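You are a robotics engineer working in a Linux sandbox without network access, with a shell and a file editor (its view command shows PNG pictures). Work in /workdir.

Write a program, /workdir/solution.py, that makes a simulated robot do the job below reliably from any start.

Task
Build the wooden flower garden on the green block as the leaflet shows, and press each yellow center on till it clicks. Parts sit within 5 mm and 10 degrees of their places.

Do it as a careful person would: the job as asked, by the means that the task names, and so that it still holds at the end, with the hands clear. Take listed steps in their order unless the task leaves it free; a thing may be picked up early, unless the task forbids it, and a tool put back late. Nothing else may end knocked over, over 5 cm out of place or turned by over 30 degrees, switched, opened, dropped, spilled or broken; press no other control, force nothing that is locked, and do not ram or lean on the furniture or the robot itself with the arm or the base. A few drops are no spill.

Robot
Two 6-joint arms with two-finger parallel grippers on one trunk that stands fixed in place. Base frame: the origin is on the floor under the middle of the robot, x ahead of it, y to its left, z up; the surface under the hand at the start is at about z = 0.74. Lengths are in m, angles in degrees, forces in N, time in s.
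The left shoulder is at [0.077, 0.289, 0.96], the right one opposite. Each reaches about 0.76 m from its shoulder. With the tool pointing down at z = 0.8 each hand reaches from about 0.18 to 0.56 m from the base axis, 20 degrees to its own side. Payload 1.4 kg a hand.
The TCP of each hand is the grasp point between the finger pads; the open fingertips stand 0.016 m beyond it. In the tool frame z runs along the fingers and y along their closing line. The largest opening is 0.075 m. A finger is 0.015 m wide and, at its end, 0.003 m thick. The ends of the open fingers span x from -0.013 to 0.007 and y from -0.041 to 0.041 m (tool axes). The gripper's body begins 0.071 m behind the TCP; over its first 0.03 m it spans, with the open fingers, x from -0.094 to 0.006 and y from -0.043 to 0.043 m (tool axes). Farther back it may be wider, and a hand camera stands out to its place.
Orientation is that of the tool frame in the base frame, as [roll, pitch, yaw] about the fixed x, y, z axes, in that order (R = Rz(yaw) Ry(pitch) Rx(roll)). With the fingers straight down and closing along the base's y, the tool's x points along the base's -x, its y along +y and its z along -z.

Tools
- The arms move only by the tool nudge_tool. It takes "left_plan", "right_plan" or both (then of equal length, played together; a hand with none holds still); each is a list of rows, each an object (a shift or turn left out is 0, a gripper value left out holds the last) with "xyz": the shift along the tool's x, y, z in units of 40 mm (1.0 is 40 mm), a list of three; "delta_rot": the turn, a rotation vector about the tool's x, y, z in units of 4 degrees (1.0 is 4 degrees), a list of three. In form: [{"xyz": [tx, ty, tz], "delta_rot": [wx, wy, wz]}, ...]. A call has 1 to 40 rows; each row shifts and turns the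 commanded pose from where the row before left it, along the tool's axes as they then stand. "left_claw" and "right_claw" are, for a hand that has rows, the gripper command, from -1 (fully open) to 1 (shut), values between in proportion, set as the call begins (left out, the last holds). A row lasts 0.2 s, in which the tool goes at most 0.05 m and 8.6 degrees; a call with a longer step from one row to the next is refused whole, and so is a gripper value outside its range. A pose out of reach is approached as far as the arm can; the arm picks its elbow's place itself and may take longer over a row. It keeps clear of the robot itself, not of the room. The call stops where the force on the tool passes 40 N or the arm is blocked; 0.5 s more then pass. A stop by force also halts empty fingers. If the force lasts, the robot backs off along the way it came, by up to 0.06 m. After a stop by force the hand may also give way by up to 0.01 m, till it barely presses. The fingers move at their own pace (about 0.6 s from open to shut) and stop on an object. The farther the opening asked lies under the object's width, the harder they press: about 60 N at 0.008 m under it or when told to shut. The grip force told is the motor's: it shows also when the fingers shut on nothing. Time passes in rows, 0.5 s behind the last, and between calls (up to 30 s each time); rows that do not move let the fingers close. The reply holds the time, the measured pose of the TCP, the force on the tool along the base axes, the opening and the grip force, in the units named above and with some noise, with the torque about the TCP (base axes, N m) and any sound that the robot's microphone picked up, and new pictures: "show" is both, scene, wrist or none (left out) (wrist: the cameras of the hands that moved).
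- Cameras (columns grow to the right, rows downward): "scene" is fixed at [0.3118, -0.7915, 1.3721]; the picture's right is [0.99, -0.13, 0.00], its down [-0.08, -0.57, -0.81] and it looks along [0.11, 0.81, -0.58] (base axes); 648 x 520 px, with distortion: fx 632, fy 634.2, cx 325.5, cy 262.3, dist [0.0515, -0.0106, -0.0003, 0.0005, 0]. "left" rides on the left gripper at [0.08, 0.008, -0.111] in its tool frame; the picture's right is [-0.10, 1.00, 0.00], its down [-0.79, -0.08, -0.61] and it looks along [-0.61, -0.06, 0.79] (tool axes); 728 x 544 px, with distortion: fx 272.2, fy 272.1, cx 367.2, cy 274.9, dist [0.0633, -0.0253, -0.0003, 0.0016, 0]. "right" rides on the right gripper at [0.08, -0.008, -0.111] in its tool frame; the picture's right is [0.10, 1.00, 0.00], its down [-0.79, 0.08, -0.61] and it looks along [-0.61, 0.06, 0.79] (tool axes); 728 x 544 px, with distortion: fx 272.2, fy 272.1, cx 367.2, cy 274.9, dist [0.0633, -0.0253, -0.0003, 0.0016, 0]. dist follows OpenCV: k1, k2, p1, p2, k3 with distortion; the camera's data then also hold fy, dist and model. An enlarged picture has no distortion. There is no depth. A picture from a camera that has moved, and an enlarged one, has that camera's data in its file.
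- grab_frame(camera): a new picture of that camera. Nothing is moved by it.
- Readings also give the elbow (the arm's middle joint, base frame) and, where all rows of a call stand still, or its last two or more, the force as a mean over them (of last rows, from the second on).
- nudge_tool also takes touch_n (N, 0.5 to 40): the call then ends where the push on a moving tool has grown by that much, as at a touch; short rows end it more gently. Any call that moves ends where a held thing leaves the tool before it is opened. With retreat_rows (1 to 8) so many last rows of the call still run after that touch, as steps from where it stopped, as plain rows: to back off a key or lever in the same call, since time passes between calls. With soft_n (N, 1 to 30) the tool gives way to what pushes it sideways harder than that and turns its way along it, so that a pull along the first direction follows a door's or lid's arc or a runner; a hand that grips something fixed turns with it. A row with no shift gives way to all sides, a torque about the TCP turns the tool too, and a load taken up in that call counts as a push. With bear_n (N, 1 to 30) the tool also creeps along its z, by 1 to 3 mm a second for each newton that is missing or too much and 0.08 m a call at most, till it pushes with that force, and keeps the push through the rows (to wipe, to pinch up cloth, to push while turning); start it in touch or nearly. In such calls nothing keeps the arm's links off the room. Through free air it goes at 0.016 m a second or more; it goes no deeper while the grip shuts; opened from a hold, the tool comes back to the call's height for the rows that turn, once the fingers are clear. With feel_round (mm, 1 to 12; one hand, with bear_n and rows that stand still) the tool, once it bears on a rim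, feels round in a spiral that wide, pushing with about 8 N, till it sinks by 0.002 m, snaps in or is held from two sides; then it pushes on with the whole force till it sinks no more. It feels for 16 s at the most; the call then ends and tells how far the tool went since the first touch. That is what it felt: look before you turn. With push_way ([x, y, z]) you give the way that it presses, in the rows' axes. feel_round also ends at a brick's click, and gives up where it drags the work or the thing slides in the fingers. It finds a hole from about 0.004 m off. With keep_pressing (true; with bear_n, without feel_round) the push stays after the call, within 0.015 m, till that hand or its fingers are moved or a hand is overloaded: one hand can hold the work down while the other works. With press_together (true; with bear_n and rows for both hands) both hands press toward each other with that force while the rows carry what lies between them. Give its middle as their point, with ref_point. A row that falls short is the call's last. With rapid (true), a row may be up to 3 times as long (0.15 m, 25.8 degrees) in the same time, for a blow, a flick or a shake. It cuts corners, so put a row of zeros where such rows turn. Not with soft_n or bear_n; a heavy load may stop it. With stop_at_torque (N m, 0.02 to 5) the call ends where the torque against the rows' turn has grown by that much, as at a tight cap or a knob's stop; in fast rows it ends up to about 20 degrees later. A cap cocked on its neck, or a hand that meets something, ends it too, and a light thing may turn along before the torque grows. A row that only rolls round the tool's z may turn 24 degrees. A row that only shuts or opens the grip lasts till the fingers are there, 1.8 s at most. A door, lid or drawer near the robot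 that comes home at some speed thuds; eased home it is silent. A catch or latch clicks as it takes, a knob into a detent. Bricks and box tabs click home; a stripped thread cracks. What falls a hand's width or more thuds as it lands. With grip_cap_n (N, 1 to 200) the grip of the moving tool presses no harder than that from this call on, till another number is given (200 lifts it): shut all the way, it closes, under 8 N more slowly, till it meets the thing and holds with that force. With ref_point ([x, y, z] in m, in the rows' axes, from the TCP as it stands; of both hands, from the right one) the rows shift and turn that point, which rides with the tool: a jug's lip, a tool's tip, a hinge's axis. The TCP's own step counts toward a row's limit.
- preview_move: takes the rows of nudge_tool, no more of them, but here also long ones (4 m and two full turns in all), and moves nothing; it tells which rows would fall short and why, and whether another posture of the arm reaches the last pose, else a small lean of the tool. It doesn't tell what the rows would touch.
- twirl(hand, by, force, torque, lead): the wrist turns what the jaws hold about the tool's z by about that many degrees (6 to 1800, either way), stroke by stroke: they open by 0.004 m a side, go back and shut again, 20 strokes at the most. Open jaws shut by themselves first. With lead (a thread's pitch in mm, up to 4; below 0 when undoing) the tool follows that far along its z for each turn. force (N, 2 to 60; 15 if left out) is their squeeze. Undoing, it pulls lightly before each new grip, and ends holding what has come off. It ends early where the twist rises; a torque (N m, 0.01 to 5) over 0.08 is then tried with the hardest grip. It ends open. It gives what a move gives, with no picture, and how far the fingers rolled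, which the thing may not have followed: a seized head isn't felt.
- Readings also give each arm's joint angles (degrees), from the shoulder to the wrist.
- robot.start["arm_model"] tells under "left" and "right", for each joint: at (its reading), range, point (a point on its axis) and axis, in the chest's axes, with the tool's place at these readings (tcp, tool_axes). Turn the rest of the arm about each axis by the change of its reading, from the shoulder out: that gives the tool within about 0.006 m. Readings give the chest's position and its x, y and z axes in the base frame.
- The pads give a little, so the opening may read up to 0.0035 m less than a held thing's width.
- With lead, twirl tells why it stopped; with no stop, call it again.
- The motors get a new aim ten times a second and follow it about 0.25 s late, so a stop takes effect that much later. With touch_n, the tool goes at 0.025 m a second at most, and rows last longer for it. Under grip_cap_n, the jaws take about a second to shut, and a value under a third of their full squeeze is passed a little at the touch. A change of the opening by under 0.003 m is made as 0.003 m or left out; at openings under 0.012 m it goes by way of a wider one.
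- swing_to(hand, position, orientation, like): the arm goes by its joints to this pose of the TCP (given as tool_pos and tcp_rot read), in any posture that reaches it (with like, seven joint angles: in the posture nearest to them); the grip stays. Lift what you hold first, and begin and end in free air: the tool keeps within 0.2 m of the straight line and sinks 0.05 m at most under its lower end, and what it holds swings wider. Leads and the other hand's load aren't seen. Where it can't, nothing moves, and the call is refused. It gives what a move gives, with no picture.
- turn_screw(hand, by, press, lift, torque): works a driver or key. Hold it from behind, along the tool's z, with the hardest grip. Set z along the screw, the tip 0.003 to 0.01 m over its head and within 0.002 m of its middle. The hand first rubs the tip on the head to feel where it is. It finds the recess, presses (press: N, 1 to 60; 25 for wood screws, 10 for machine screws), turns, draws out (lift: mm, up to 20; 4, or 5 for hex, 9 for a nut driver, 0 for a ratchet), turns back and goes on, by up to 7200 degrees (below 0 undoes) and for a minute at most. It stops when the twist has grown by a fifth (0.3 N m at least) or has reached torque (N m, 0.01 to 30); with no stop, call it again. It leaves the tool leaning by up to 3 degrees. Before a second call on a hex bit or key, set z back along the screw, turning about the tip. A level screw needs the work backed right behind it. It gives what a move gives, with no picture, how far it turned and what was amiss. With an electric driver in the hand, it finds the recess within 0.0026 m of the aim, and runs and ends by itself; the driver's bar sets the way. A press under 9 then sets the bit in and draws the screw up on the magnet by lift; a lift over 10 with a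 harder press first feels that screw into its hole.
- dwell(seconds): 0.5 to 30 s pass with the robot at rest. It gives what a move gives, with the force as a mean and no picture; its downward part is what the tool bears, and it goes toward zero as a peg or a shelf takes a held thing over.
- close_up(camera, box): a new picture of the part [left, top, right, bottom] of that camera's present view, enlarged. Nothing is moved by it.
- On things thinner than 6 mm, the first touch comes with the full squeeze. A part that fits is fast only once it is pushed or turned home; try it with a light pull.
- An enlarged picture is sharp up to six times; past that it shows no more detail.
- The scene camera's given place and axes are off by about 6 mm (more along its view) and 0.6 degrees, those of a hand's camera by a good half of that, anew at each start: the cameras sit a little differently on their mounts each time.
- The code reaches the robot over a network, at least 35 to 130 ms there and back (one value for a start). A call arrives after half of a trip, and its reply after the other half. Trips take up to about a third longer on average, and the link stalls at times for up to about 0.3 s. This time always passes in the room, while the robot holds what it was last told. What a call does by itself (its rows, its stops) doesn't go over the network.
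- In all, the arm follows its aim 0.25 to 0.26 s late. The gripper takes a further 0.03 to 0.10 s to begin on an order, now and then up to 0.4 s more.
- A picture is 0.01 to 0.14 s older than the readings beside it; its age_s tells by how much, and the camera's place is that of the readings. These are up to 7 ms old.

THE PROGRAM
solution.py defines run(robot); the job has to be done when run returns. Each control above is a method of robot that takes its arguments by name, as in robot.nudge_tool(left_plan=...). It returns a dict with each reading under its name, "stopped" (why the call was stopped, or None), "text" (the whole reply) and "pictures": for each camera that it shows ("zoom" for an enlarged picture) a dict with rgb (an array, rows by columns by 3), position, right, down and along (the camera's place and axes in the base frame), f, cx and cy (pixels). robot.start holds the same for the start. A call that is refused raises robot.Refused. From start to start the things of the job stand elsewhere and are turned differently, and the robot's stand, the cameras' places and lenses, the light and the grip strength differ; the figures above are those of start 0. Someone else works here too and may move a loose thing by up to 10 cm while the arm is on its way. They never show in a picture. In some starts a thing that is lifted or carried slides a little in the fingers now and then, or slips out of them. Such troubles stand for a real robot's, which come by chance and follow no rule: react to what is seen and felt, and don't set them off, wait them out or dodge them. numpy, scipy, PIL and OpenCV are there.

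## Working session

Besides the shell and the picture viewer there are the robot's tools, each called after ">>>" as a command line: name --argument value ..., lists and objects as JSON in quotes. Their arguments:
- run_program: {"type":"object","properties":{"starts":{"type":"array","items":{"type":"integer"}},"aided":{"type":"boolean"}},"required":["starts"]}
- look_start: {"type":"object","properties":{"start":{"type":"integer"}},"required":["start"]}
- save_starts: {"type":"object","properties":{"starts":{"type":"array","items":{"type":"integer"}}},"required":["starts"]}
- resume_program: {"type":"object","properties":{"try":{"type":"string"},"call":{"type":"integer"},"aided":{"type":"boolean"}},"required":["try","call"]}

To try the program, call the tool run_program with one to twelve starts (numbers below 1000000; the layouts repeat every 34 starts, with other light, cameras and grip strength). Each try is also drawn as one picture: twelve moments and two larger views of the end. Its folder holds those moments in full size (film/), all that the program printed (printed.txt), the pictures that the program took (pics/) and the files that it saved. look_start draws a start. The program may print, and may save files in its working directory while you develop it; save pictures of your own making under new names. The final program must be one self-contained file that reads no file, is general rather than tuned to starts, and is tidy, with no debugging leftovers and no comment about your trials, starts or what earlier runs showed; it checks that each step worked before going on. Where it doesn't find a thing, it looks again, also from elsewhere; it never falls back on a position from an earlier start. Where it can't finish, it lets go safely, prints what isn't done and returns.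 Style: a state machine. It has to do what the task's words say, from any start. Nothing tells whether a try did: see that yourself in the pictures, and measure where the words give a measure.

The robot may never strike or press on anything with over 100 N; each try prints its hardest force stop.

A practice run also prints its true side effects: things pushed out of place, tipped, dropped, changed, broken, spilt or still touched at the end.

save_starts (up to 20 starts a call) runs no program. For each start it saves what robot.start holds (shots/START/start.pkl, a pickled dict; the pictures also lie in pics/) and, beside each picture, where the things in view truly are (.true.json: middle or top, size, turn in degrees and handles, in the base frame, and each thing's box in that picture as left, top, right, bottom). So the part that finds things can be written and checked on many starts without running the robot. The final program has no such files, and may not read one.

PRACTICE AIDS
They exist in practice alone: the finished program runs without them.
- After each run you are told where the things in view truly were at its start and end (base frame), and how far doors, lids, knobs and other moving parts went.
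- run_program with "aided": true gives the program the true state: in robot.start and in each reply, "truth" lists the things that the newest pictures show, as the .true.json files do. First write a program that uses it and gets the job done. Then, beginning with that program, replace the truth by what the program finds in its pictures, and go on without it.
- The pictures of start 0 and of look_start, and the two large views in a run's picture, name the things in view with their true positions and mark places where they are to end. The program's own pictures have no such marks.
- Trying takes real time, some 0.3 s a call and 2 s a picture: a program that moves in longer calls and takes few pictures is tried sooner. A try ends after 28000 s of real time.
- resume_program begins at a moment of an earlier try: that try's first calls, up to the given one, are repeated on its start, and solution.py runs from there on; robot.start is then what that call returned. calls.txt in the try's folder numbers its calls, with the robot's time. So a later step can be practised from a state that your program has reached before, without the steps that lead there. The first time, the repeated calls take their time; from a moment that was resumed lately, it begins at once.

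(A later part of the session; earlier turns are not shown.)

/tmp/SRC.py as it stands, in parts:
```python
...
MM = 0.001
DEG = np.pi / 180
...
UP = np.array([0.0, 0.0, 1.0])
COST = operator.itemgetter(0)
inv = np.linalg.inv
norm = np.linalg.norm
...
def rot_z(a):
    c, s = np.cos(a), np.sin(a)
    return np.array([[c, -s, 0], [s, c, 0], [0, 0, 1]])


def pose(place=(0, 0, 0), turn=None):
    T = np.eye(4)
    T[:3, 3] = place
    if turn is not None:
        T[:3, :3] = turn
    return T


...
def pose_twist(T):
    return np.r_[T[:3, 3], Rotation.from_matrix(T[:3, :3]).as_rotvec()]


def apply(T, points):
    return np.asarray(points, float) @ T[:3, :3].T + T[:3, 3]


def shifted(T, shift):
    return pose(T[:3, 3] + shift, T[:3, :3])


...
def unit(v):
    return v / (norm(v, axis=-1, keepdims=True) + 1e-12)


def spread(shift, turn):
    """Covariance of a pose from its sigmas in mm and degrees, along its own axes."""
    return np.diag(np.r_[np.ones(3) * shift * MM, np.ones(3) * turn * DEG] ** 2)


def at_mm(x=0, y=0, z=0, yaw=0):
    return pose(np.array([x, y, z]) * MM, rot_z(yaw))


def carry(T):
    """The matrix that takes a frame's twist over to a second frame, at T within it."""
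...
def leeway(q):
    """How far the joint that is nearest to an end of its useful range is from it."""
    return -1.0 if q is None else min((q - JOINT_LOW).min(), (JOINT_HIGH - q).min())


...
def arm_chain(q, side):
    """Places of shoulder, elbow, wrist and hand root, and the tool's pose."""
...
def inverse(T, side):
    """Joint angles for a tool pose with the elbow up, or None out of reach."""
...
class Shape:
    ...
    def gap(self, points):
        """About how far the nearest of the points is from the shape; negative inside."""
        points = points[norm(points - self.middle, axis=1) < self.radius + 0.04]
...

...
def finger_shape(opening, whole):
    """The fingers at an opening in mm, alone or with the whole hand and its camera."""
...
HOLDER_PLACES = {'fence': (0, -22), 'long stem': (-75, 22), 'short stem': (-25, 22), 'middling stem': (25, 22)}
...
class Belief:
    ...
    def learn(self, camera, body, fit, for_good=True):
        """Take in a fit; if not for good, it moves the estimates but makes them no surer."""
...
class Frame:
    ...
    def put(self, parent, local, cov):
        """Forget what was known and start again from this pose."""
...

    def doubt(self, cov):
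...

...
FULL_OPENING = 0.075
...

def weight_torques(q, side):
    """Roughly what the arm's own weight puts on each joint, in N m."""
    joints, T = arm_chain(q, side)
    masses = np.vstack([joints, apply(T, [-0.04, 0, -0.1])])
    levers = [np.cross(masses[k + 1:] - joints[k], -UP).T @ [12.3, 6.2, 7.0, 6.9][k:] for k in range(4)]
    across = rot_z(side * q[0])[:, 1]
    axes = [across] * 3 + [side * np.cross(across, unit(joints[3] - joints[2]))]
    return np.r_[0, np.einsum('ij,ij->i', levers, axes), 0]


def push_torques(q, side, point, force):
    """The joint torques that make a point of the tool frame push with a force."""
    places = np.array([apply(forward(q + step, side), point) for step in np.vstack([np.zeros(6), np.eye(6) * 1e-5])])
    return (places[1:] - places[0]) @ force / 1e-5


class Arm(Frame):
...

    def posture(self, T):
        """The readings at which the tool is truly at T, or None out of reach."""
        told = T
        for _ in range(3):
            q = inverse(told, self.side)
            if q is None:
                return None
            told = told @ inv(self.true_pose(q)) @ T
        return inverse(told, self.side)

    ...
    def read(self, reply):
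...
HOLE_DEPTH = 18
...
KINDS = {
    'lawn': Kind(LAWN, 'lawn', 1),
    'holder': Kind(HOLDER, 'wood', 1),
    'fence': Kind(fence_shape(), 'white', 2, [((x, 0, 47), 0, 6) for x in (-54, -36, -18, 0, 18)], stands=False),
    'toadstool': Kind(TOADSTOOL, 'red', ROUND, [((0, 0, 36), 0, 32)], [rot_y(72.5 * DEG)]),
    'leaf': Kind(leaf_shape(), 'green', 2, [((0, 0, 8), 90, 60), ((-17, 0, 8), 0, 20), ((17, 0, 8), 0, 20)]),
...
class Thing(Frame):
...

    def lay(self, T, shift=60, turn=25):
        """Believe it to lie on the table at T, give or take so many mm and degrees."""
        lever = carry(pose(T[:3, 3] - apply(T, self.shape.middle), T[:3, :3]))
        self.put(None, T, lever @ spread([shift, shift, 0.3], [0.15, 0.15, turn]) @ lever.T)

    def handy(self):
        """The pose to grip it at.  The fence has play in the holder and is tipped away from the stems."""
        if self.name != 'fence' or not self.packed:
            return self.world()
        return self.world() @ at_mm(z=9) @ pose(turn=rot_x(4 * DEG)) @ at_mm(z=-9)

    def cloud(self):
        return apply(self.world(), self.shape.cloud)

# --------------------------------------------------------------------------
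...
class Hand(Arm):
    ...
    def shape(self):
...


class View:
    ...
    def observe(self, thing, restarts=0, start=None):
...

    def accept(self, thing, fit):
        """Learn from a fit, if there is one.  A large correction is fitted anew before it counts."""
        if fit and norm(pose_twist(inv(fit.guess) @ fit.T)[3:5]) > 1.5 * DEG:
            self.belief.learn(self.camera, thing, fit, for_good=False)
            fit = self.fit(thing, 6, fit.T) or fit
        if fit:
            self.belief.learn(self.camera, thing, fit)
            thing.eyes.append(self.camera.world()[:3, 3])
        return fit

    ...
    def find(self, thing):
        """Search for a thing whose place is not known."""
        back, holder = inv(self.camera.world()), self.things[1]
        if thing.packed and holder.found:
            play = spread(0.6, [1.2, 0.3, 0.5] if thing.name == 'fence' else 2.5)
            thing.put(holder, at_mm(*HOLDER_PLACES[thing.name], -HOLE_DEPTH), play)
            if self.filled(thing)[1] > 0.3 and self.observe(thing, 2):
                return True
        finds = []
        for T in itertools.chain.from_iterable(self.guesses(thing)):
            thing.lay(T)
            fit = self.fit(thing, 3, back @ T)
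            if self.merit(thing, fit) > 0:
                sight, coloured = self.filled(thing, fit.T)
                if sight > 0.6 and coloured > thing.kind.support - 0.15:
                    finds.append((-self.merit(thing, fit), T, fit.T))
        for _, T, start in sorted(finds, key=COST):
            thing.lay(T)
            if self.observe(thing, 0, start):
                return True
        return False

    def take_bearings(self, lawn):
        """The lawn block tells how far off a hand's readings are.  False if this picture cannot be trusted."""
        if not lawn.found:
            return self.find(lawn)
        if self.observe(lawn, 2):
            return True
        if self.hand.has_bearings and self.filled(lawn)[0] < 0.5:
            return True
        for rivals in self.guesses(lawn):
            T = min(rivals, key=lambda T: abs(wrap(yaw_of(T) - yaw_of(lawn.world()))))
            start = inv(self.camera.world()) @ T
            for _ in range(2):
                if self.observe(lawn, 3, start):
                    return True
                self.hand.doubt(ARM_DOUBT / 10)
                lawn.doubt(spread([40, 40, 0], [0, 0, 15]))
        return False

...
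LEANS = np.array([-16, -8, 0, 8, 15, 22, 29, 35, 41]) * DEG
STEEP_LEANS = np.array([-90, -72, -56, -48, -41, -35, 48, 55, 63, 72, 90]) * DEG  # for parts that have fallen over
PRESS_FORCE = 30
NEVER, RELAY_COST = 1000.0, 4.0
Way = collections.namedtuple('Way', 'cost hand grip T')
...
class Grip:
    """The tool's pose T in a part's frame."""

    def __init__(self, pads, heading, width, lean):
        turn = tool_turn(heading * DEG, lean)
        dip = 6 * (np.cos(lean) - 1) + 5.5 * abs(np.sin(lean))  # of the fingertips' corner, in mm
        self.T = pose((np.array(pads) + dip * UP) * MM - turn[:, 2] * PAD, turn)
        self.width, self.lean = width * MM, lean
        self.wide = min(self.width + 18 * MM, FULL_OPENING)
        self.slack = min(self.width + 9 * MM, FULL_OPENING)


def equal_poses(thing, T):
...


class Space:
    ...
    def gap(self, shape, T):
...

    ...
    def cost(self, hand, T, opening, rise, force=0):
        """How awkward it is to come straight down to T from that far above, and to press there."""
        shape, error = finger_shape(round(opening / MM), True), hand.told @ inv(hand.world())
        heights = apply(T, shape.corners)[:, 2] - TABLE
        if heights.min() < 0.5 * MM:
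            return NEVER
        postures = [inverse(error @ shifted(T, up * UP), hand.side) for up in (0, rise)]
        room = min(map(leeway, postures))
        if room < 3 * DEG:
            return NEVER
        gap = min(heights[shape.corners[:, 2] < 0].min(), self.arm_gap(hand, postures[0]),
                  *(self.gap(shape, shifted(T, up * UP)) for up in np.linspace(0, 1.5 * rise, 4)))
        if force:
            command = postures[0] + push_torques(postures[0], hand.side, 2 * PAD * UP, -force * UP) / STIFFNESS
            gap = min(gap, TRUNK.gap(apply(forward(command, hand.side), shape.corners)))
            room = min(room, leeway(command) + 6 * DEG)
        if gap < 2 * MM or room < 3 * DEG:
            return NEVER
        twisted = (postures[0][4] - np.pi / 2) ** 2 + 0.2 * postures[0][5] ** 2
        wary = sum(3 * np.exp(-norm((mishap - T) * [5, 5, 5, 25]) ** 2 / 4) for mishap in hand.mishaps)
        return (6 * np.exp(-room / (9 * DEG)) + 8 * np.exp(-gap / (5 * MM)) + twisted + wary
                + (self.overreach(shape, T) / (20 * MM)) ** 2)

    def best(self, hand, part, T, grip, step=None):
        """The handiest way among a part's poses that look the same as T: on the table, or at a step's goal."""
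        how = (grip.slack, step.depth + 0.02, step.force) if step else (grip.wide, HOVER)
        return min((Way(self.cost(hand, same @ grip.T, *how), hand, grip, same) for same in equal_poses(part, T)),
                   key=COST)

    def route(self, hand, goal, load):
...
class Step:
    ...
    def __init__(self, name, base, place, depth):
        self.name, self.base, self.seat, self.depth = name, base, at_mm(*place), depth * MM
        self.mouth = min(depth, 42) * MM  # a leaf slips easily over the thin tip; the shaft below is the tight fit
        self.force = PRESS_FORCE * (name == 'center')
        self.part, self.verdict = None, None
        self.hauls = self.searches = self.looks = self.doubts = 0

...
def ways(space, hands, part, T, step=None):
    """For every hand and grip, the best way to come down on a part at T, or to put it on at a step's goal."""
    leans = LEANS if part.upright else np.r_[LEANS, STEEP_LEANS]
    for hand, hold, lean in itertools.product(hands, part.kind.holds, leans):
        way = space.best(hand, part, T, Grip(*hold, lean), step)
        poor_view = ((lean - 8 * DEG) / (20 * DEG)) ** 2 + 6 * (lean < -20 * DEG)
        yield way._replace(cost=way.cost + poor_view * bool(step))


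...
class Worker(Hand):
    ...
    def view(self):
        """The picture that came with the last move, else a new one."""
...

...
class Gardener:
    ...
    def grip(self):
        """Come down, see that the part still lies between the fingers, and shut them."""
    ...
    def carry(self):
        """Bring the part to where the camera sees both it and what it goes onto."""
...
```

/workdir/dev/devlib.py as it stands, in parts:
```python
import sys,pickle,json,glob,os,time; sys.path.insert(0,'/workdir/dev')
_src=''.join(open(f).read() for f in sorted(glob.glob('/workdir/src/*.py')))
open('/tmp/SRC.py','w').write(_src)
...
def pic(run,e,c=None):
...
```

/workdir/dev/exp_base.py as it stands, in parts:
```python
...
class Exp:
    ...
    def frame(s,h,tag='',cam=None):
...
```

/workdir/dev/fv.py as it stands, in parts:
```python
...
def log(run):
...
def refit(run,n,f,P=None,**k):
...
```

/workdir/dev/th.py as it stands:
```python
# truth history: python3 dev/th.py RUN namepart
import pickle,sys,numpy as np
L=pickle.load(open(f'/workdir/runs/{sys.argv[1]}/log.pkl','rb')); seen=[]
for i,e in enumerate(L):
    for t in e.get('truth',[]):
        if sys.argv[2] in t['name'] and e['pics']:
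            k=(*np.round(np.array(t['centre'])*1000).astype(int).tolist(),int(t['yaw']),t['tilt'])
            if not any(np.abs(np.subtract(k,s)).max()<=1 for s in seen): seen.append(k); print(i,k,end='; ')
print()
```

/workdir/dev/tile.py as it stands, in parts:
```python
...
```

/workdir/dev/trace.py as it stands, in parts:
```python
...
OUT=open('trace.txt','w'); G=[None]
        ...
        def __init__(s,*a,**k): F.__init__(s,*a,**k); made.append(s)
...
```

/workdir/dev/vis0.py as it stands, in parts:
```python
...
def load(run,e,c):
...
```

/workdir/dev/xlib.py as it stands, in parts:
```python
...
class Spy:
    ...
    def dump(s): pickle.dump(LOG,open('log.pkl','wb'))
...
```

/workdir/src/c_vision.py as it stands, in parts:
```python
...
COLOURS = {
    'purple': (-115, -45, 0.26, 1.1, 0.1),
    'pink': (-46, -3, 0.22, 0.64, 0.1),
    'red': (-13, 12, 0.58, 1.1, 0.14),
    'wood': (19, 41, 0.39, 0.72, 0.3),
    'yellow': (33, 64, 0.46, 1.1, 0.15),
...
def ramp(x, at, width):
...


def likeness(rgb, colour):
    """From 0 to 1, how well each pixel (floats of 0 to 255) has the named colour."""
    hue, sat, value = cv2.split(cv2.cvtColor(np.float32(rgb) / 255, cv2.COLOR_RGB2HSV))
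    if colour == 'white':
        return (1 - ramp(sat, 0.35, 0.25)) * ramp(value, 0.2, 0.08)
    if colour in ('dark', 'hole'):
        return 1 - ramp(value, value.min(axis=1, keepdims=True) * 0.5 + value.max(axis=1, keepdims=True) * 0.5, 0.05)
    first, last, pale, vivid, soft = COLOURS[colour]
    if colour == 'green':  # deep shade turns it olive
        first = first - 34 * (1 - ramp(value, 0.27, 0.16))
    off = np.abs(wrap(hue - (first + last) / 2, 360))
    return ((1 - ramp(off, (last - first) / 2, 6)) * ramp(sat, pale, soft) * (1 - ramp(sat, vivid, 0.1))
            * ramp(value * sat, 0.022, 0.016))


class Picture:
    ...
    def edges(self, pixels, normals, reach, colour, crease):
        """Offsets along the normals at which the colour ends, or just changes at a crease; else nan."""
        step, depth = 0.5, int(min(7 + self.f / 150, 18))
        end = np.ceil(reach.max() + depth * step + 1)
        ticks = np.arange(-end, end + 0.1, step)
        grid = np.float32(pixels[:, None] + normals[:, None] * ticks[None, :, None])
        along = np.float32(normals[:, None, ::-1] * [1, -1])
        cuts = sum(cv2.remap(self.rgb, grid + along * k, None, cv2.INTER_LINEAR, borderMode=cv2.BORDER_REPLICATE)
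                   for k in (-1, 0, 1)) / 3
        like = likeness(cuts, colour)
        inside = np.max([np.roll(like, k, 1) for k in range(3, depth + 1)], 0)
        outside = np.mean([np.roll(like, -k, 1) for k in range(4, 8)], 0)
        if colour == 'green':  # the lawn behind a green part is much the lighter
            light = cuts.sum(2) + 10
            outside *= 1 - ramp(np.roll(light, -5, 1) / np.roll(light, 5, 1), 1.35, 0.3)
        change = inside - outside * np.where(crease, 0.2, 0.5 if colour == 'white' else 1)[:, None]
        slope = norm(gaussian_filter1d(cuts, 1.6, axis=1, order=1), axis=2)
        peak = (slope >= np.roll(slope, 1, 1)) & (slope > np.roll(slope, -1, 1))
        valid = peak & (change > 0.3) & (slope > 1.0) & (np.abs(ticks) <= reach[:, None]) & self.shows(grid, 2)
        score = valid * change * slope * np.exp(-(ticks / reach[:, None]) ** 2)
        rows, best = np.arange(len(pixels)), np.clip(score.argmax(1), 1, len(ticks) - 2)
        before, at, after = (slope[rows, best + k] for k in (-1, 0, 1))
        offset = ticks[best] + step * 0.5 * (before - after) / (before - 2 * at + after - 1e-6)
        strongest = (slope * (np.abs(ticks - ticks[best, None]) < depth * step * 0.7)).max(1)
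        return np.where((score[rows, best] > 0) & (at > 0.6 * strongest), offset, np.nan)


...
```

```bash
cd /workdir; python3 dev/th.py 018_start5 leaf; python3 dev/th.py 018_start5 middling;  awk '/^SIGHT @182/,/^SIGHT @194/' runs/018_start2/trace.txt | cut -c1-120; awk '/^SIGHT @237/,/^SIGHT @249/' runs/018_start5/trace.txt | cut -c1-120
```

```text
0 (532, 308, 744, -27, 0); 0 (559, 127, 744, -102, 0); 0 (609, -66, 744, -156, 0); 12 (812, 16, 873, -92, 0); 22 (377, 104, 762, -93, 0); 26 (378, 104, 744, -93, 0); 170 (451, -13, 859, -85, 2); 176 (453, -20, 872, -85, 1); 182 (454, -16, 874, -84, 1); 191 (439, -13, 839, -84, 1); 203 (456, -11, 868, -84, 2); 212 (441, -14, 838, -84, 1); 226 (441, -15, 795, -84, 0); 237 (467, -164, 898, -85, 0); 243 (468, -162, 899, -84, 2); 255 (468, -166, 900, -85, 1); 270 (458, -165, 869, -85, 1); 286 (472, -165, 897, -85, 2); 295 (463, -162, 884, -85, 4); 311 (468, -165, 894, -85, 1); 326 (454, -165, 868, -85, 2); 367 (471, -164, 902, -85, 2); 388 (456, -164, 825, -85, 0); 397 (470, -106, 937, -83, 0); 403 (431, -94, 928, -84, 2); 409 (436, -99, 933, -84, 1); 415 (433, -102, 934, -84, 1); 421 (435, -103, 934, -84, 1); 423 (429, -94, 938, -85, 0); 430 (449, -88, 909, -84, 0); 440 (439, -121, 937, -84, 0); 444 (434, -86, 954, -84, 0); 446 (464, -87, 936, -85, 0); 452 (374, 104, 765, -3, 1); 457 (373, 105, 744, -3, 0); 467 (456, -90, 934, -84, 1); 473 (464, -86, 933, -85, 1); 482 (448, -89, 903, -85, 1); 494 (449, -90, 860, -85, 0); 550 (458, -164, 826, -85, 2); 558 (456, -165, 825, -119, 0); 566 (458, -163, 826, -118, 2); 678 (443, -16, 795, -85, 1); 713 (458, -166, 825, -118, 2); 745 (450, -92, 860, -85, 1); 
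0 (425, -297, 812, 180, 0); 32 (425, -297, 812, -180, 0); 117 (469, -153, 847, -175, 1); 123 (454, -167, 834, -176, 0); 139 (456, -165, 814, -175, 0); 261 (458, -164, 815, -175, 2); 286 (456, -165, 814, 180, 0); 295 (462, -162, 814, 177, 7); 311 (455, -165, 814, 174, 0); 317 (457, -163, 815, 175, 2); 342 (455, -165, 814, 176, 0); 351 (460, -163, 814, 174, 4); 558 (456, -165, 814, 169, 0); 566 (457, -163, 815, 169, 2); 713 (457, -166, 814, 170, 2); 716 (456, -164, 815, 167, 0); 
SIGHT @182 t320
    #182 fit lawn f272 sup 0.94 n149 d[-0.2 -0.8 0.1 -0.2 0.0 0.0] s[0.11 0.11 0.20 0.08 0.08 0.04]
    #183 fit leaf f1194 sup 1.00 n362 d[-0.1 0.1 0.2 -1.4 -0.1 0.0] s[0.05 0.20 0.18 0.24 0.21 0.24]
    #183 fit leaf f1194 sup 1.00 n358 d[-0.1 0.0 0.2 -1.6 -0.1 -0.1] s[0.05 0.20 0.18 0.24 0.27 0.31]
    #183 fit short stem f1194 sup 0.94 n98 d[-0.1 -0.1 0.1 0.4 0.2 0.0] s[0.08 0.18 0.26 0.13 0.06 0.11]
    #182 fit leaf f272 sup 1.00 n83 d[-0.0 0.0 -0.1 -0.1 -0.0 0.0] s[0.09 0.21 0.19 0.24 0.21 0.24]
    #182 fit short stem f272 sup 0.89 n32 d[-0.1 0.1 -0.0 -0.0 -0.1 -0.0] s[0.13 0.21 0.26 0.17 0.10 0.11]
LINE_UP @183 t320
    @184 t323 off [-0.7 -0.0 78.3] F [1.3 0.0 0.2] op 58.4 sq 57  
    @185 t324 off [-1.1 2.0 63.5] F [0.7 -0.4 0.8] op 58.4 sq 57  
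    @186 t326 off [1.9 -1.4 59.0] F [0.2 0.3 4.1] op 58.4 sq 57  
BACK_OUT @186 t326
CARRY @187 t327
SIGHT @188 t328
    #188 fit lawn f272 sup 0.93 n152 d[0.4 -0.3 0.2 -0.1 -0.1 0.0] s[0.11 0.11 0.19 0.08 0.08 0.04]
    #189 fit leaf f1165 sup 1.00 n354 d[-0.0 -0.0 0.0 -0.1 0.0 -0.0] s[0.05 0.16 0.15 0.19 0.18 0.20]
    #189 fit leaf f1165 sup 1.00 n353 d[-0.0 -0.1 0.1 -0.1 0.0 -0.0] s[0.05 0.20 0.18 0.22 0.27 0.30]
    #189 fit short stem f1165 sup 0.96 n95 d[-0.4 -0.0 0.1 0.3 0.1 0.0] s[0.10 0.34 0.26 0.22 0.07 0.11]
    #188 fit leaf f272 sup 1.00 n81 d[0.0 0.1 -0.1 -0.0 -0.0 0.0] s[0.09 0.17 0.16 0.20 0.18 0.21]
    #188 fit short stem f272 sup 0.85 n33 d[0.0 0.1 -0.0 0.0 0.0 -0.0] s[0.12 0.30 0.25 0.22 0.10 0.11]
LINE_UP @189 t328
    @190 t331 off [0.6 -1.7 76.6] F [0.5 1.2 -0.8] op 58.4 sq 57  
    @191 t332 off [-0.0 1.7 61.9] F [0.3 -0.2 1.1] op 58.4 sq 57  
    @192 t334 off [3.6 -2.5 59.0] F [-1.0 0.1 2.7] op 58.4 sq 57  
BACK_OUT @192 t334
CARRY @193 t335
SIGHT @194 t336
SIGHT @237 t416
    #237 fit lawn f272 sup 0.99 n68 d[-0.4 -0.1 0.1 -0.0 0.0 0.0] s[0.10 0.13 0.22 0.09 0.09 0.07]
    #238 fit leaf f1222 sup 1.00 n379 d[-0.1 -0.2 -0.0 -1.5 0.1 0.2] s[0.04 0.19 0.17 0.21 0.21 0.23]
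    #238 fit leaf f1222 sup 1.00 n380 d[-0.1 -0.2 -0.0 -1.5 0.2 0.3] s[0.04 0.20 0.18 0.22 0.27 0.30]
    #238 fit middling stem f1222 sup 0.99 n102 d[0.2 -0.1 0.0 -0.6 0.1 -0.0] s[0.10 0.28 0.29 0.16 0.05 0.12]
    #237 fit leaf f272 sup 1.00 n79 d[-0.0 0.1 -0.1 -0.1 -0.0 0.0] s[0.09 0.20 0.18 0.22 0.21 0.24]
    #237 fit middling stem f272 sup 0.77 n36 d[-0.0 0.0 -0.0 0.0 0.0 0.0] s[0.13 0.28 0.29 0.18 0.08 0.12]
LINE_UP @238 t416
    @239 t417 off [1.9 0.8 73.5] F [2.0 1.3 -0.8] op 58.6 sq 54  
    @240 t419 off [2.2 -1.2 61.8] F [-0.2 -0.9 0.3] op 58.6 sq 54  
    @241 t420 off [-0.4 5.5 58.6] F [0.6 0.4 3.3] op 58.6 sq 54  
BACK_OUT @241 t420
CARRY @242 t422
SIGHT @243 t423
    #243 fit lawn f272 sup 1.00 n67 d[-0.4 -0.0 0.1 -0.0 0.1 0.0] s[0.10 0.13 0.22 0.09 0.08 0.07]
    #244 fit leaf f1186 sup 1.00 n365 d[-0.0 -0.0 0.0 -0.0 0.0 0.0] s[0.04 0.16 0.14 0.18 0.18 0.20]
    #244 fit leaf f1186 sup 1.00 n367 d[-0.0 -0.0 0.0 -0.0 0.1 0.1] s[0.04 0.20 0.18 0.22 0.27 0.30]
    #244 fit middling stem f1186 sup 1.00 n99 d[0.2 -0.1 0.0 -0.5 0.1 -0.0] s[0.11 0.33 0.28 0.18 0.05 0.12]
    #243 fit leaf f272 sup 1.00 n78 d[-0.0 0.0 -0.0 -0.0 -0.0 0.0] s[0.09 0.17 0.15 0.20 0.18 0.21]
    #243 fit middling stem f272 sup 0.78 n36 d[0.0 0.0 -0.0 0.0 0.0 0.0] s[0.13 0.31 0.28 0.19 0.08 0.12]
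LINE_UP @244 t423
    @245 t425 off [2.3 -2.5 74.0] F [2.9 0.7 0.7] op 58.6 sq 54  
    @246 t426 off [1.5 -3.1 61.9] F [-0.4 -0.4 -0.8] op 58.6 sq 54  
    @247 t428 off [-1.6 4.2 58.3] F [0.7 0.3 4.2] op 58.6 sq 54  
BACK_OUT @247 t428
CARRY @248 t429
SIGHT @249 t430
```

```bash
cd /workdir; export OMP_NUM_THREADS=1; rm -f dev/t1.png; python3 dev/fv.py -w 480 018_start2:56 018_start2:123 018_start2:533 018_start2:490 018_start5:499 018_start2:41
```

```text
018_start2:56 lawn sup 0.65 n60 [-0.07  0.52 -0.12  0.07  0.05  0.06]
018_start2:123 middling stem sup 0.03 n4 [ 0.00 -0.00 -0.00  0.00  0.00 -0.00]
018_start2:533 center sup 0.55 n41 [-0.45 -0.03  0.58 -0.01 -1.39  0.00]
018_start2:533 purple blossom sup 0.00 n1 [ 0.00 -0.00 -0.00  0.00  0.00 -0.00]
018_start2:533 long stem sup 1.00 n32 [ 0.04  0.01  0.00  0.01 -0.01 -0.00]
018_start2:490 center sup 0.61 n56 [-0.85 -0.30  1.14  0.10 -0.52  0.00]
018_start2:490 pink blossom sup 0.98 n341 [-0.80  0.06  0.25  0.30 -0.17  0.04]
018_start2:490 leaf sup 0.90 n75 [ 0.22  0.14 -0.49  0.48  0.03  0.08]
018_start2:490 short stem sup 0.00 n0 [-0.00  0.00  0.00 -0.00  0.00  0.00]
018_start5:499 pink blossom sup 0.17 n73 [ 0.01  0.01 -0.00 -0.00  0.00  0.00]
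018_start2:41 fence sup 0.78 n124 [-0.10 -0.02 -0.46 -0.30 -0.11 -0.02]
```

View /workdir/dev/t1.png

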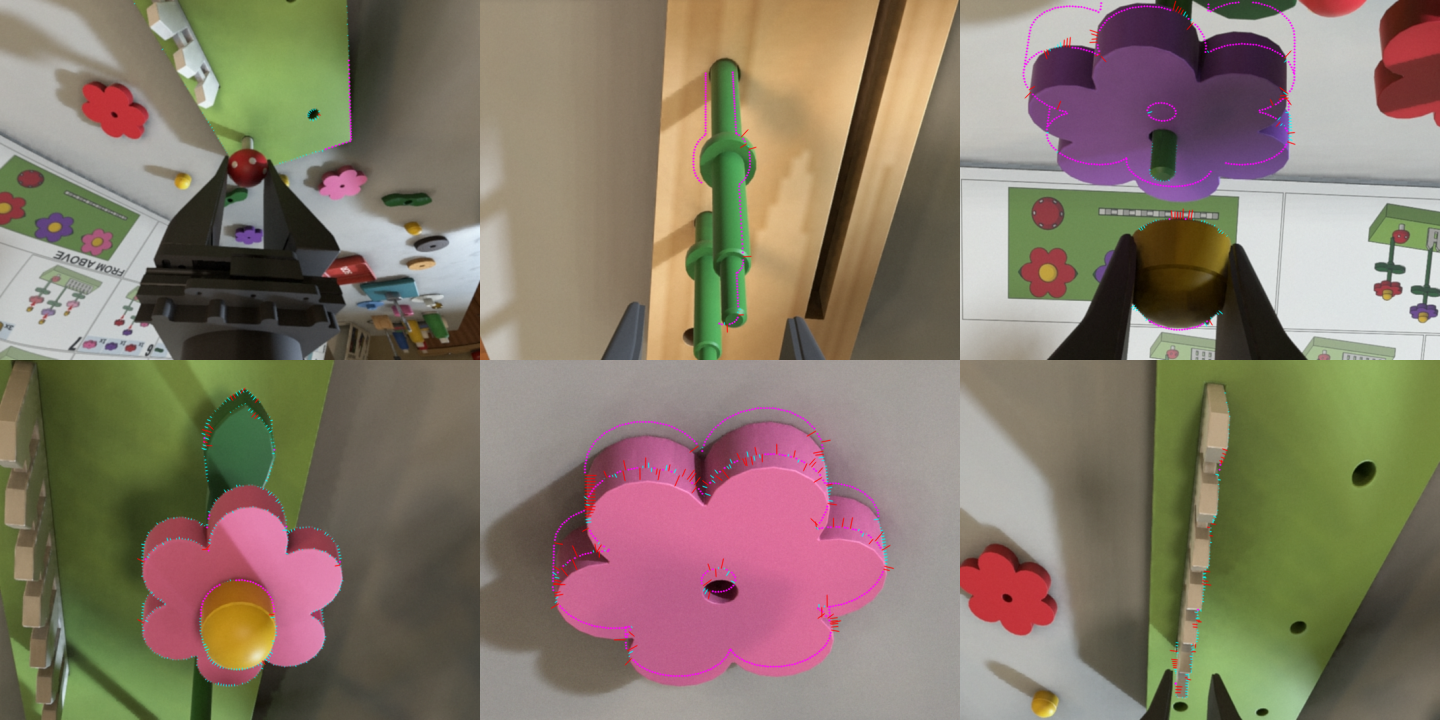

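```bash
cd /workdir; export OMP_NUM_THREADS=1; cat > dev/col.py <<'E'
# HSV just inside/outside of unfound outline points: python3 dev/col.py RUN:N:name ...
from fv import *
for a in sys.argv[1:]:
    run,n,nm=a.split(':'); n=int(n); e=log(run)[n]; P=pic('/workdir/runs/'+run,e)
    f=[f for f in e['extra']['fits'] if nm in f['name']][-1]; F=refit(run,n,f,P,start=f['T']); o=F.outline; bad=~F.good&~o.faint
    hsv=cv2.cvtColor(cv2.GaussianBlur(P.rgb,(0,0),1)/255,cv2.COLOR_RGB2HSV); print(a,'%.2f'%F.support,bad.sum())
    for k in np.nonzero(bad)[0][::max(1,bad.sum()//5)]:
        s=''
        for d in(-4,4):
            x,y=np.int32(np.clip(o.pixels[k]+o.normals[k]*d+.5,0,[727,543])); s+=' %4.0f %.2f %.2f |'%tuple(hsv[y,x])
        print('  ',np.int32(o.pixels[k]),s,'%.1f'%F.offsets[k])
E
python3 dev/col.py 018_start2:533:center 018_start2:490:center 018_start2:560:center 018_start2:56:lawn 018_start2:139:lawn 018_start2:93:toad
```

```text
018_start2:533:center 0.55 33
   [ 317  329]    37 0.86 0.28 |   87 0.05 0.43 | nan
   [ 341  329]    37 0.87 0.31 |   67 0.02 0.53 | nan
   [ 363  490]    43 0.26 0.34 |  153 0.02 0.78 | nan
   [ 340  496]    41 0.26 0.40 |  188 0.02 0.88 | nan
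   [ 316  495]    42 0.27 0.40 |  156 0.02 0.87 | nan
   [ 293  487]    43 0.25 0.37 |  133 0.01 0.76 | nan
018_start2:490:center 0.61 36
   [ 304  385]    30 0.72 0.61 |  351 0.55 0.47 | nan
   [ 312  355]    29 0.81 0.54 |  351 0.56 0.58 | nan
   [ 357  331]    32 0.86 0.55 |  356 0.57 0.49 | nan
   [ 387  336]    27 0.79 0.56 |  354 0.56 0.52 | nan
   [ 409  357]    22 0.70 0.59 |  338 0.46 0.69 | nan
   [ 397  453]    50 0.38 0.90 |   49 0.34 0.36 | 1.4
018_start2:560:center 0.59 28
   [ 349  339]    36 0.79 0.32 |   99 0.18 0.48 | nan
   [ 429  341]    50 0.72 0.67 |  119 0.04 0.64 | nan
   [ 410  491]    45 0.27 0.38 |  109 0.05 0.74 | -3.0
   [ 390  494]    50 0.29 0.42 |  177 0.02 0.83 | nan
   [ 370  492]    50 0.30 0.35 |  130 0.02 0.80 | nan
   [ 351  485]    45 0.26 0.35 |   93 0.40 0.51 | -2.6
018_start2:56:lawn 0.65 32
   [ 528   90]    87 0.45 0.52 |   53 0.32 0.11 | nan
   [ 529  129]    94 0.37 0.63 |   69 0.43 0.11 | nan
   [ 530  161]    96 0.34 0.67 |   77 0.34 0.14 | nan
   [ 531  189]    97 0.33 0.69 |   75 0.21 0.22 | nan
   [ 530  212]    99 0.31 0.70 |   64 0.14 0.27 | nan
   [ 498  223]    96 0.37 0.66 |  159 0.05 0.48 | nan
018_start2:139:lawn 0.66 41
   [ 518   12]    83 0.35 0.31 |   51 0.17 0.24 | nan
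   [ 546   96]    88 0.38 0.37 |   53 0.18 0.20 | nan
   [ 572  175]    88 0.37 0.34 |   53 0.24 0.17 | nan
   [ 597  248]    92 0.38 0.38 |   73 0.32 0.14 | nan
   [ 620  317]    93 0.38 0.40 |   76 0.46 0.13 | nan
   [ 645  403]    98 0.38 0.73 |   78 0.19 0.31 | nan
018_start2:93:toad 0.58 88
   [ 216  340]     2 0.59 0.55 |   73 0.41 0.62 | 1.9
   [ 305  160]    21 0.67 0.38 |   73 0.52 0.33 | nan
   [ 453  173]    23 0.64 0.38 |   91 0.43 0.49 | nan
   [ 493  378]   354 0.58 0.84 |    7 0.44 0.79 | nan
   [ 259  411]     2 0.54 0.55 |   81 0.42 0.67 | 1.9
   [ 221  352]     5 0.54 0.55 |   50 0.39 0.56 | 3.4
```

```bash
cd /workdir; export OMP_NUM_THREADS=1; cat > dev/rg.py <<'E'
# regression of logged fits: python3 dev/rg.py OUT RUN... ; compare: python3 dev/rg.py -c A B
from fv import *
if sys.argv[1]=='-c':
    A,B=(pickle.load(open('/tmp/'+x,'rb')) for x in sys.argv[2:4]); G=collections.defaultdict(list)
    for k in A:
        (s0,T0,c0,ok0),(s1,T1,c1,ok1)=A[k],B[k]; d=pose_twist(inv(T0)@T1); G[k[2].split()[-1] if 'bloss' not in k[2] else k[2],k[3]].append((s0,s1,ok0,ok1,norm(d[:3])/MM if ok0 and ok1 else 0,k))
    for g,v in sorted(G.items()):
        a=np.array([x[:5] for x in v],float); print(g,len(v),'sup %.2f->%.2f ok %d->%d shift90 %.2f max %.1f'%(*a[:,:2].mean(0),*a[:,2:4].sum(0),np.percentile(a[:,4],90),a[:,4].max()),[x[5][0][-2:]+':%d'%x[5][1] for x in v if x[4]>1.2 or x[2]>x[3]][:5])
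else:
    R={}
    for run in sys.argv[2:]:
        for n,e in enumerate(log(run)):
            fs={f['name']:f for f in e['extra'].get('fits',[]) if np.trace(f['prior'][:3,:3])<4e-4}
            if not fs: continue
            P=pic('/workdir/runs/'+run,e)
            for nm,f in fs.items():
                F=max((refit(run,n,f,P),refit(run,n,f,P,start=f['T'],scope=spread(.5,.5))),key=lambda F:F.count)
                if F.expected>=12: R[run,n,nm,P.f>300]=(F.support,F.T,F.cov,F.support>KINDS[nm].support and F.count>=9)
    pickle.dump(R,open('/tmp/'+sys.argv[1],'wb'))
E
time python3 dev/rg.py A 018_start2 018_start5 018_start9
python3 - <<'E'
def sub(f,a,b,n=1):
    s=open(f).read(); assert s.count(a)>=1,(f,a); open(f,'w').write(s.replace(a,b,n))
def cut(f,a,b,new):
    s=open(f).read(); i=s.index(a); j=s.index(b,i); open(f,'w').write(s[:i]+new+s[j:])
V='src/c_vision.py'
sub(V,'''def likeness(rgb, colour):
    """From 0 to 1, how well each pixel (floats of 0 to 255) has the named colour."""''','''def likeness(rgb, colour, lenient=False):
    """From 0 to 1, how well each pixel (floats of 0 to 255) has the named colour, if lenient also in tinted light."""''')
sub(V,"""    if colour == 'green':  # deep""","""    if lenient:
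        first, last, pale, vivid = first - 13, last + 13, pale * 0.5, vivid + 0.15
    if colour == 'green':  # deep""")
cut(V,"        like = likeness(cuts, colour)","        slope = norm(","""        light, change = cuts.sum(2) + 10, 0
        brightening = np.roll(light, -5, 1) / np.roll(light, 5, 1)
        for lenient in (False, True) if colour in COLOURS else (False,):
            like = likeness(cuts, colour, lenient)
            inside = np.max([np.roll(like, k, 1) for k in range(3, depth + 1)], 0)
            outside = np.mean([np.roll(like, -k, 1) for k in range(4, 8)], 0)
            if colour == 'green':  # the lawn behind a green part is much the lighter
                outside *= 1 - ramp(brightening, 1.35, 0.3)
            if colour == 'lawn' and lenient:  # it tints its own shadow
                outside *= ramp(brightening, 0.5, 0.2)
            step_down = inside - outside * np.where(crease, 0.2, 0.5 if colour == 'white' else 1)[:, None]
            change = np.maximum(change, step_down * (0.6 if lenient else 1))
""")
E
time python3 dev/rg.py B 018_start2 018_start5 018_start9; python3 dev/rg.py -c A B
```

```text
('center', False) 24 sup 0.86->0.87 ok 22->23 shift90 0.00 max 0.0 []
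('center', True) 45 sup 0.82->0.89 ok 37->43 shift90 0.34 max 0.7 []
('fence', False) 15 sup 0.65->0.65 ok 13->13 shift90 0.00 max 0.0 []
('fence', True) 15 sup 0.83->0.83 ok 15->15 shift90 0.00 max 0.0 []
('lawn', False) 267 sup 0.92->0.95 ok 260->263 shift90 0.04 max 0.9 []
('lawn', True) 42 sup 0.97->0.97 ok 41->42 shift90 0.00 max 0.1 []
('leaf', False) 116 sup 0.91->0.91 ok 110->110 shift90 0.00 max 0.1 []
('leaf', True) 106 sup 0.94->0.94 ok 106->106 shift90 0.00 max 0.2 []
('pink blossom', False) 14 sup 0.86->0.87 ok 13->13 shift90 0.00 max 0.0 []
('pink blossom', True) 25 sup 0.93->0.94 ok 24->24 shift90 0.02 max 0.1 []
('purple blossom', False) 14 sup 0.93->0.95 ok 14->14 shift90 0.04 max 0.1 []
('purple blossom', True) 26 sup 0.90->0.93 ok 25->25 shift90 0.05 max 0.1 []
('red blossom', False) 16 sup 0.90->0.95 ok 15->16 shift90 0.09 max 0.1 []
('red blossom', True) 28 sup 0.95->0.98 ok 28->28 shift90 0.12 max 0.2 []
('stem', False) 146 sup 0.87->0.87 ok 137->137 shift90 0.00 max 0.1 []
('stem', True) 167 sup 0.92->0.92 ok 159->159 shift90 0.00 max 0.1 []
('toadstool', False) 21 sup 0.80->0.87 ok 17->20 shift90 0.33 max 0.8 []
('toadstool', True) 24 sup 0.85->0.90 ok 22->24 shift90 0.13 max 0.2 []
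real	1m56.545s
user	1m55.258s
sys	0m0.509s

real	2m8.751s
user	2m7.193s
sys	0m0.542s
```

```bash
cd /workdir; cat > dev/ed.py <<'E'
def sub(f,a,b,n=1):
    s=open(f).read(); assert s.count(a)>=1,(f,a); open(f,'w').write(s.replace(a,b) if n==0 else s.replace(a,b,n))
def cut(f,a,b,new):
    s=open(f).read(); i=s.index(a); j=s.index(b,i) if b else len(s); open(f,'w').write(s[:i]+new+s[j:])
A,B,C,D,E,F,G,H,I,J=['/workdir/src/'+n+'.py' for n in 'a_geometry b_shapes c_vision d_belief e_arm f_things g_sight h_plan i_crew j_machine'.split()]
E
python3 - <<'X'
import sys; sys.path.insert(0,'dev')
from ed import *
cut(F,"    def lay(self","    def handy(",'''    def lay(self, T, shift=60, turn=25):
        """Believe it to lie on the table at T, give or take so many mm and degrees."""
        self.put(None, T, np.zeros((6, 6)))
        self.stir(shift, turn)

    def stir(self, shift=2, turn=3):
        """Allow for a loose thing having been nudged."""
        if self.parent is None:
            lever = carry(pose(self.local[:3, 3] - apply(self.local, self.shape.middle), self.local[:3, :3]))
            self.doubt(lever @ spread([shift, shift, 0.3], [0.15, 0.15, turn]) @ lever.T)
        elif self.packed:
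            self.doubt(spread(0.6, [1.2, 0.3, 0.5] if self.name == 'fence' else 2.5))

''')
sub(G,"""            play = spread(0.6, [1.2, 0.3, 0.5] if thing.name == 'fence' else 2.5)
            thing.put(holder, at_mm(*HOLDER_PLACES[thing.name], -HOLE_DEPTH), play)
""","""            thing.put(holder, at_mm(*HOLDER_PLACES[thing.name], -HOLE_DEPTH), np.zeros((6, 6)))
            thing.stir()
""")
sub(G,"""    def accept(self, thing, fit):""",'''    def glance(self, thing):
        """Let a fit move a thing's estimate, but leave the last word to a closer view."""
        fit = self.fit(thing, 6)
        if fit:
            self.belief.learn(self.camera, thing, fit, for_good=False)
        return fit

    def accept(self, thing, fit):''')
sub(G,"""        if self.observe(lawn, 2):
            return True
""","""        if self.accept(lawn, self.fit(lawn, 2, least=0.58 if self.hand.has_bearings else None)):
            return True
""")
# planner
sub(H,"""    def __init__(self, pads, heading, width, lean):""","""    def __init__(self, pads, heading, width, lean, straddle=False):""")
sub(H,"""        self.wide = min(self.width + 18 * MM, FULL_OPENING)
        self.slack = min(self.width + 9 * MM, FULL_OPENING)
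""","""        self.wide, self.slack = (min(max(width + more, 64 * straddle) * MM, FULL_OPENING) for more in (18, 9))
""")
sub(H,'''    """The tool's pose T in a part's frame."""''','''    """The tool's pose T in a part's frame.  To straddle is to open wide enough to pass a blossom."""''')
sub(H,"""        postures = [inverse(error @ shifted(T, up * UP), hand.side) for up in (0, rise)]
        room = min(map(leeway, postures))
        if room < 3 * DEG:
            return NEVER
""","""        if leeway(inverse(error @ T, hand.side)) < 0:
            return NEVER
        postures = [hand.posture(shifted(T, up * UP), 1) for up in (0, rise)]
        room = min(map(leeway, postures))
        if room < 3 * DEG:
            return NEVER
""")
sub(H,"""        return min((Way(self.cost(hand, same @ grip.T, *how), hand, grip, same) for same in equal_poses(part, T)),
                   key=COST)
""","""        way = min((Way(self.cost(hand, same @ grip.T, *how), hand, grip, same) for same in equal_poses(part, T)),
                  key=COST)
        if part.placed and self.gap(finger_shape(round(grip.width / MM), True), way.T @ grip.T) < 2 * MM:
            return way._replace(cost=NEVER)
        return way
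""")
sub(H,"""    leans = LEANS if part.upright else np.r_[LEANS, STEEP_LEANS]
    for hand, hold, lean in itertools.product(hands, part.kind.holds, leans):
        way = space.best(hand, part, T, Grip(*hold, lean), step)
""","""    straddle = part.placed and part.name == 'leaf'
    leans = np.r_[LEANS, STEEP_LEANS] if straddle or not part.upright else LEANS
    for hand, hold, lean in itertools.product(hands, part.kind.holds, leans):
        way = space.best(hand, part, T, Grip(*hold, lean, straddle), step)
""")
sub(H,"[-90, -72, -56, -48, -41, -35, 48, 55, 63, 72, 90]) * DEG  # for parts that have fallen over","[-90, -72, -56, -48, -41, -35, -29, 48, 55, 63, 72, 90]) * DEG")
sub(H,"""        self.mouth = min(depth, 42) * MM  # a leaf slips easily over the thin tip; the shaft below is the tight fit
""","")
sub(E,'''    def posture(self, T):''','''    def posture(self, T, rounds=3):''')
sub(E,"        for _ in range(3):\n            q = inverse(told","        for _ in range(rounds):\n            q = inverse(told")
cut(E,"def weight_torques(","def push_torques",'''def weight_torques(q, side):
    """Roughly what the arm's own weight puts on each joint, in N m."""
    joints, T = arm_chain(q, side)
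    masses = np.vstack([joints, apply(T, [-0.04, 0, -0.1])]) @ rot_z(side * q[0])
    levers = [[12.3, 6.2, 7.0, 6.9][k:] @ (masses[k + 1:] - masses[k]) for k in range(4)]
    return np.array([0, *(lever[0] for lever in levers[:3]), -side * levers[3][1] * np.cos(q[1:4].sum()) * SIGN, 0])


''')
X
export OMP_NUM_THREADS=1; python3 - <<'X'
import sys; sys.path.insert(0,'dev')
from devlib import *
def old(q, side):
    joints, T = arm_chain(q, side)
    masses = np.vstack([joints, apply(T, [-0.04, 0, -0.1])])
    levers = [np.cross(masses[k + 1:] - joints[k], -UP).T @ [12.3, 6.2, 7.0, 6.9][k:] for k in range(4)]
    across = rot_z(side * q[0])[:, 1]
    axes = [across] * 3 + [side * np.cross(across, unit(joints[3] - joints[2]))]
    return np.r_[0, np.einsum('ij,ij->i', levers, axes), 0]
import devlib; devlib.SIGN=1
for s in(1,-1):
    q=np.array([30,40,70,50,60,20])*DEG; print(old(q,s),weight_torques(q,s))
X
```

```text
[  0.00  11.00   5.50   0.46   0.22   0.00] [  0.00  11.00   5.50   0.46   0.22   0.00]
[  0.00  11.00   5.50   0.46   0.22   0.00] [  0.00  11.00   5.50   0.46   0.22   0.00]
```

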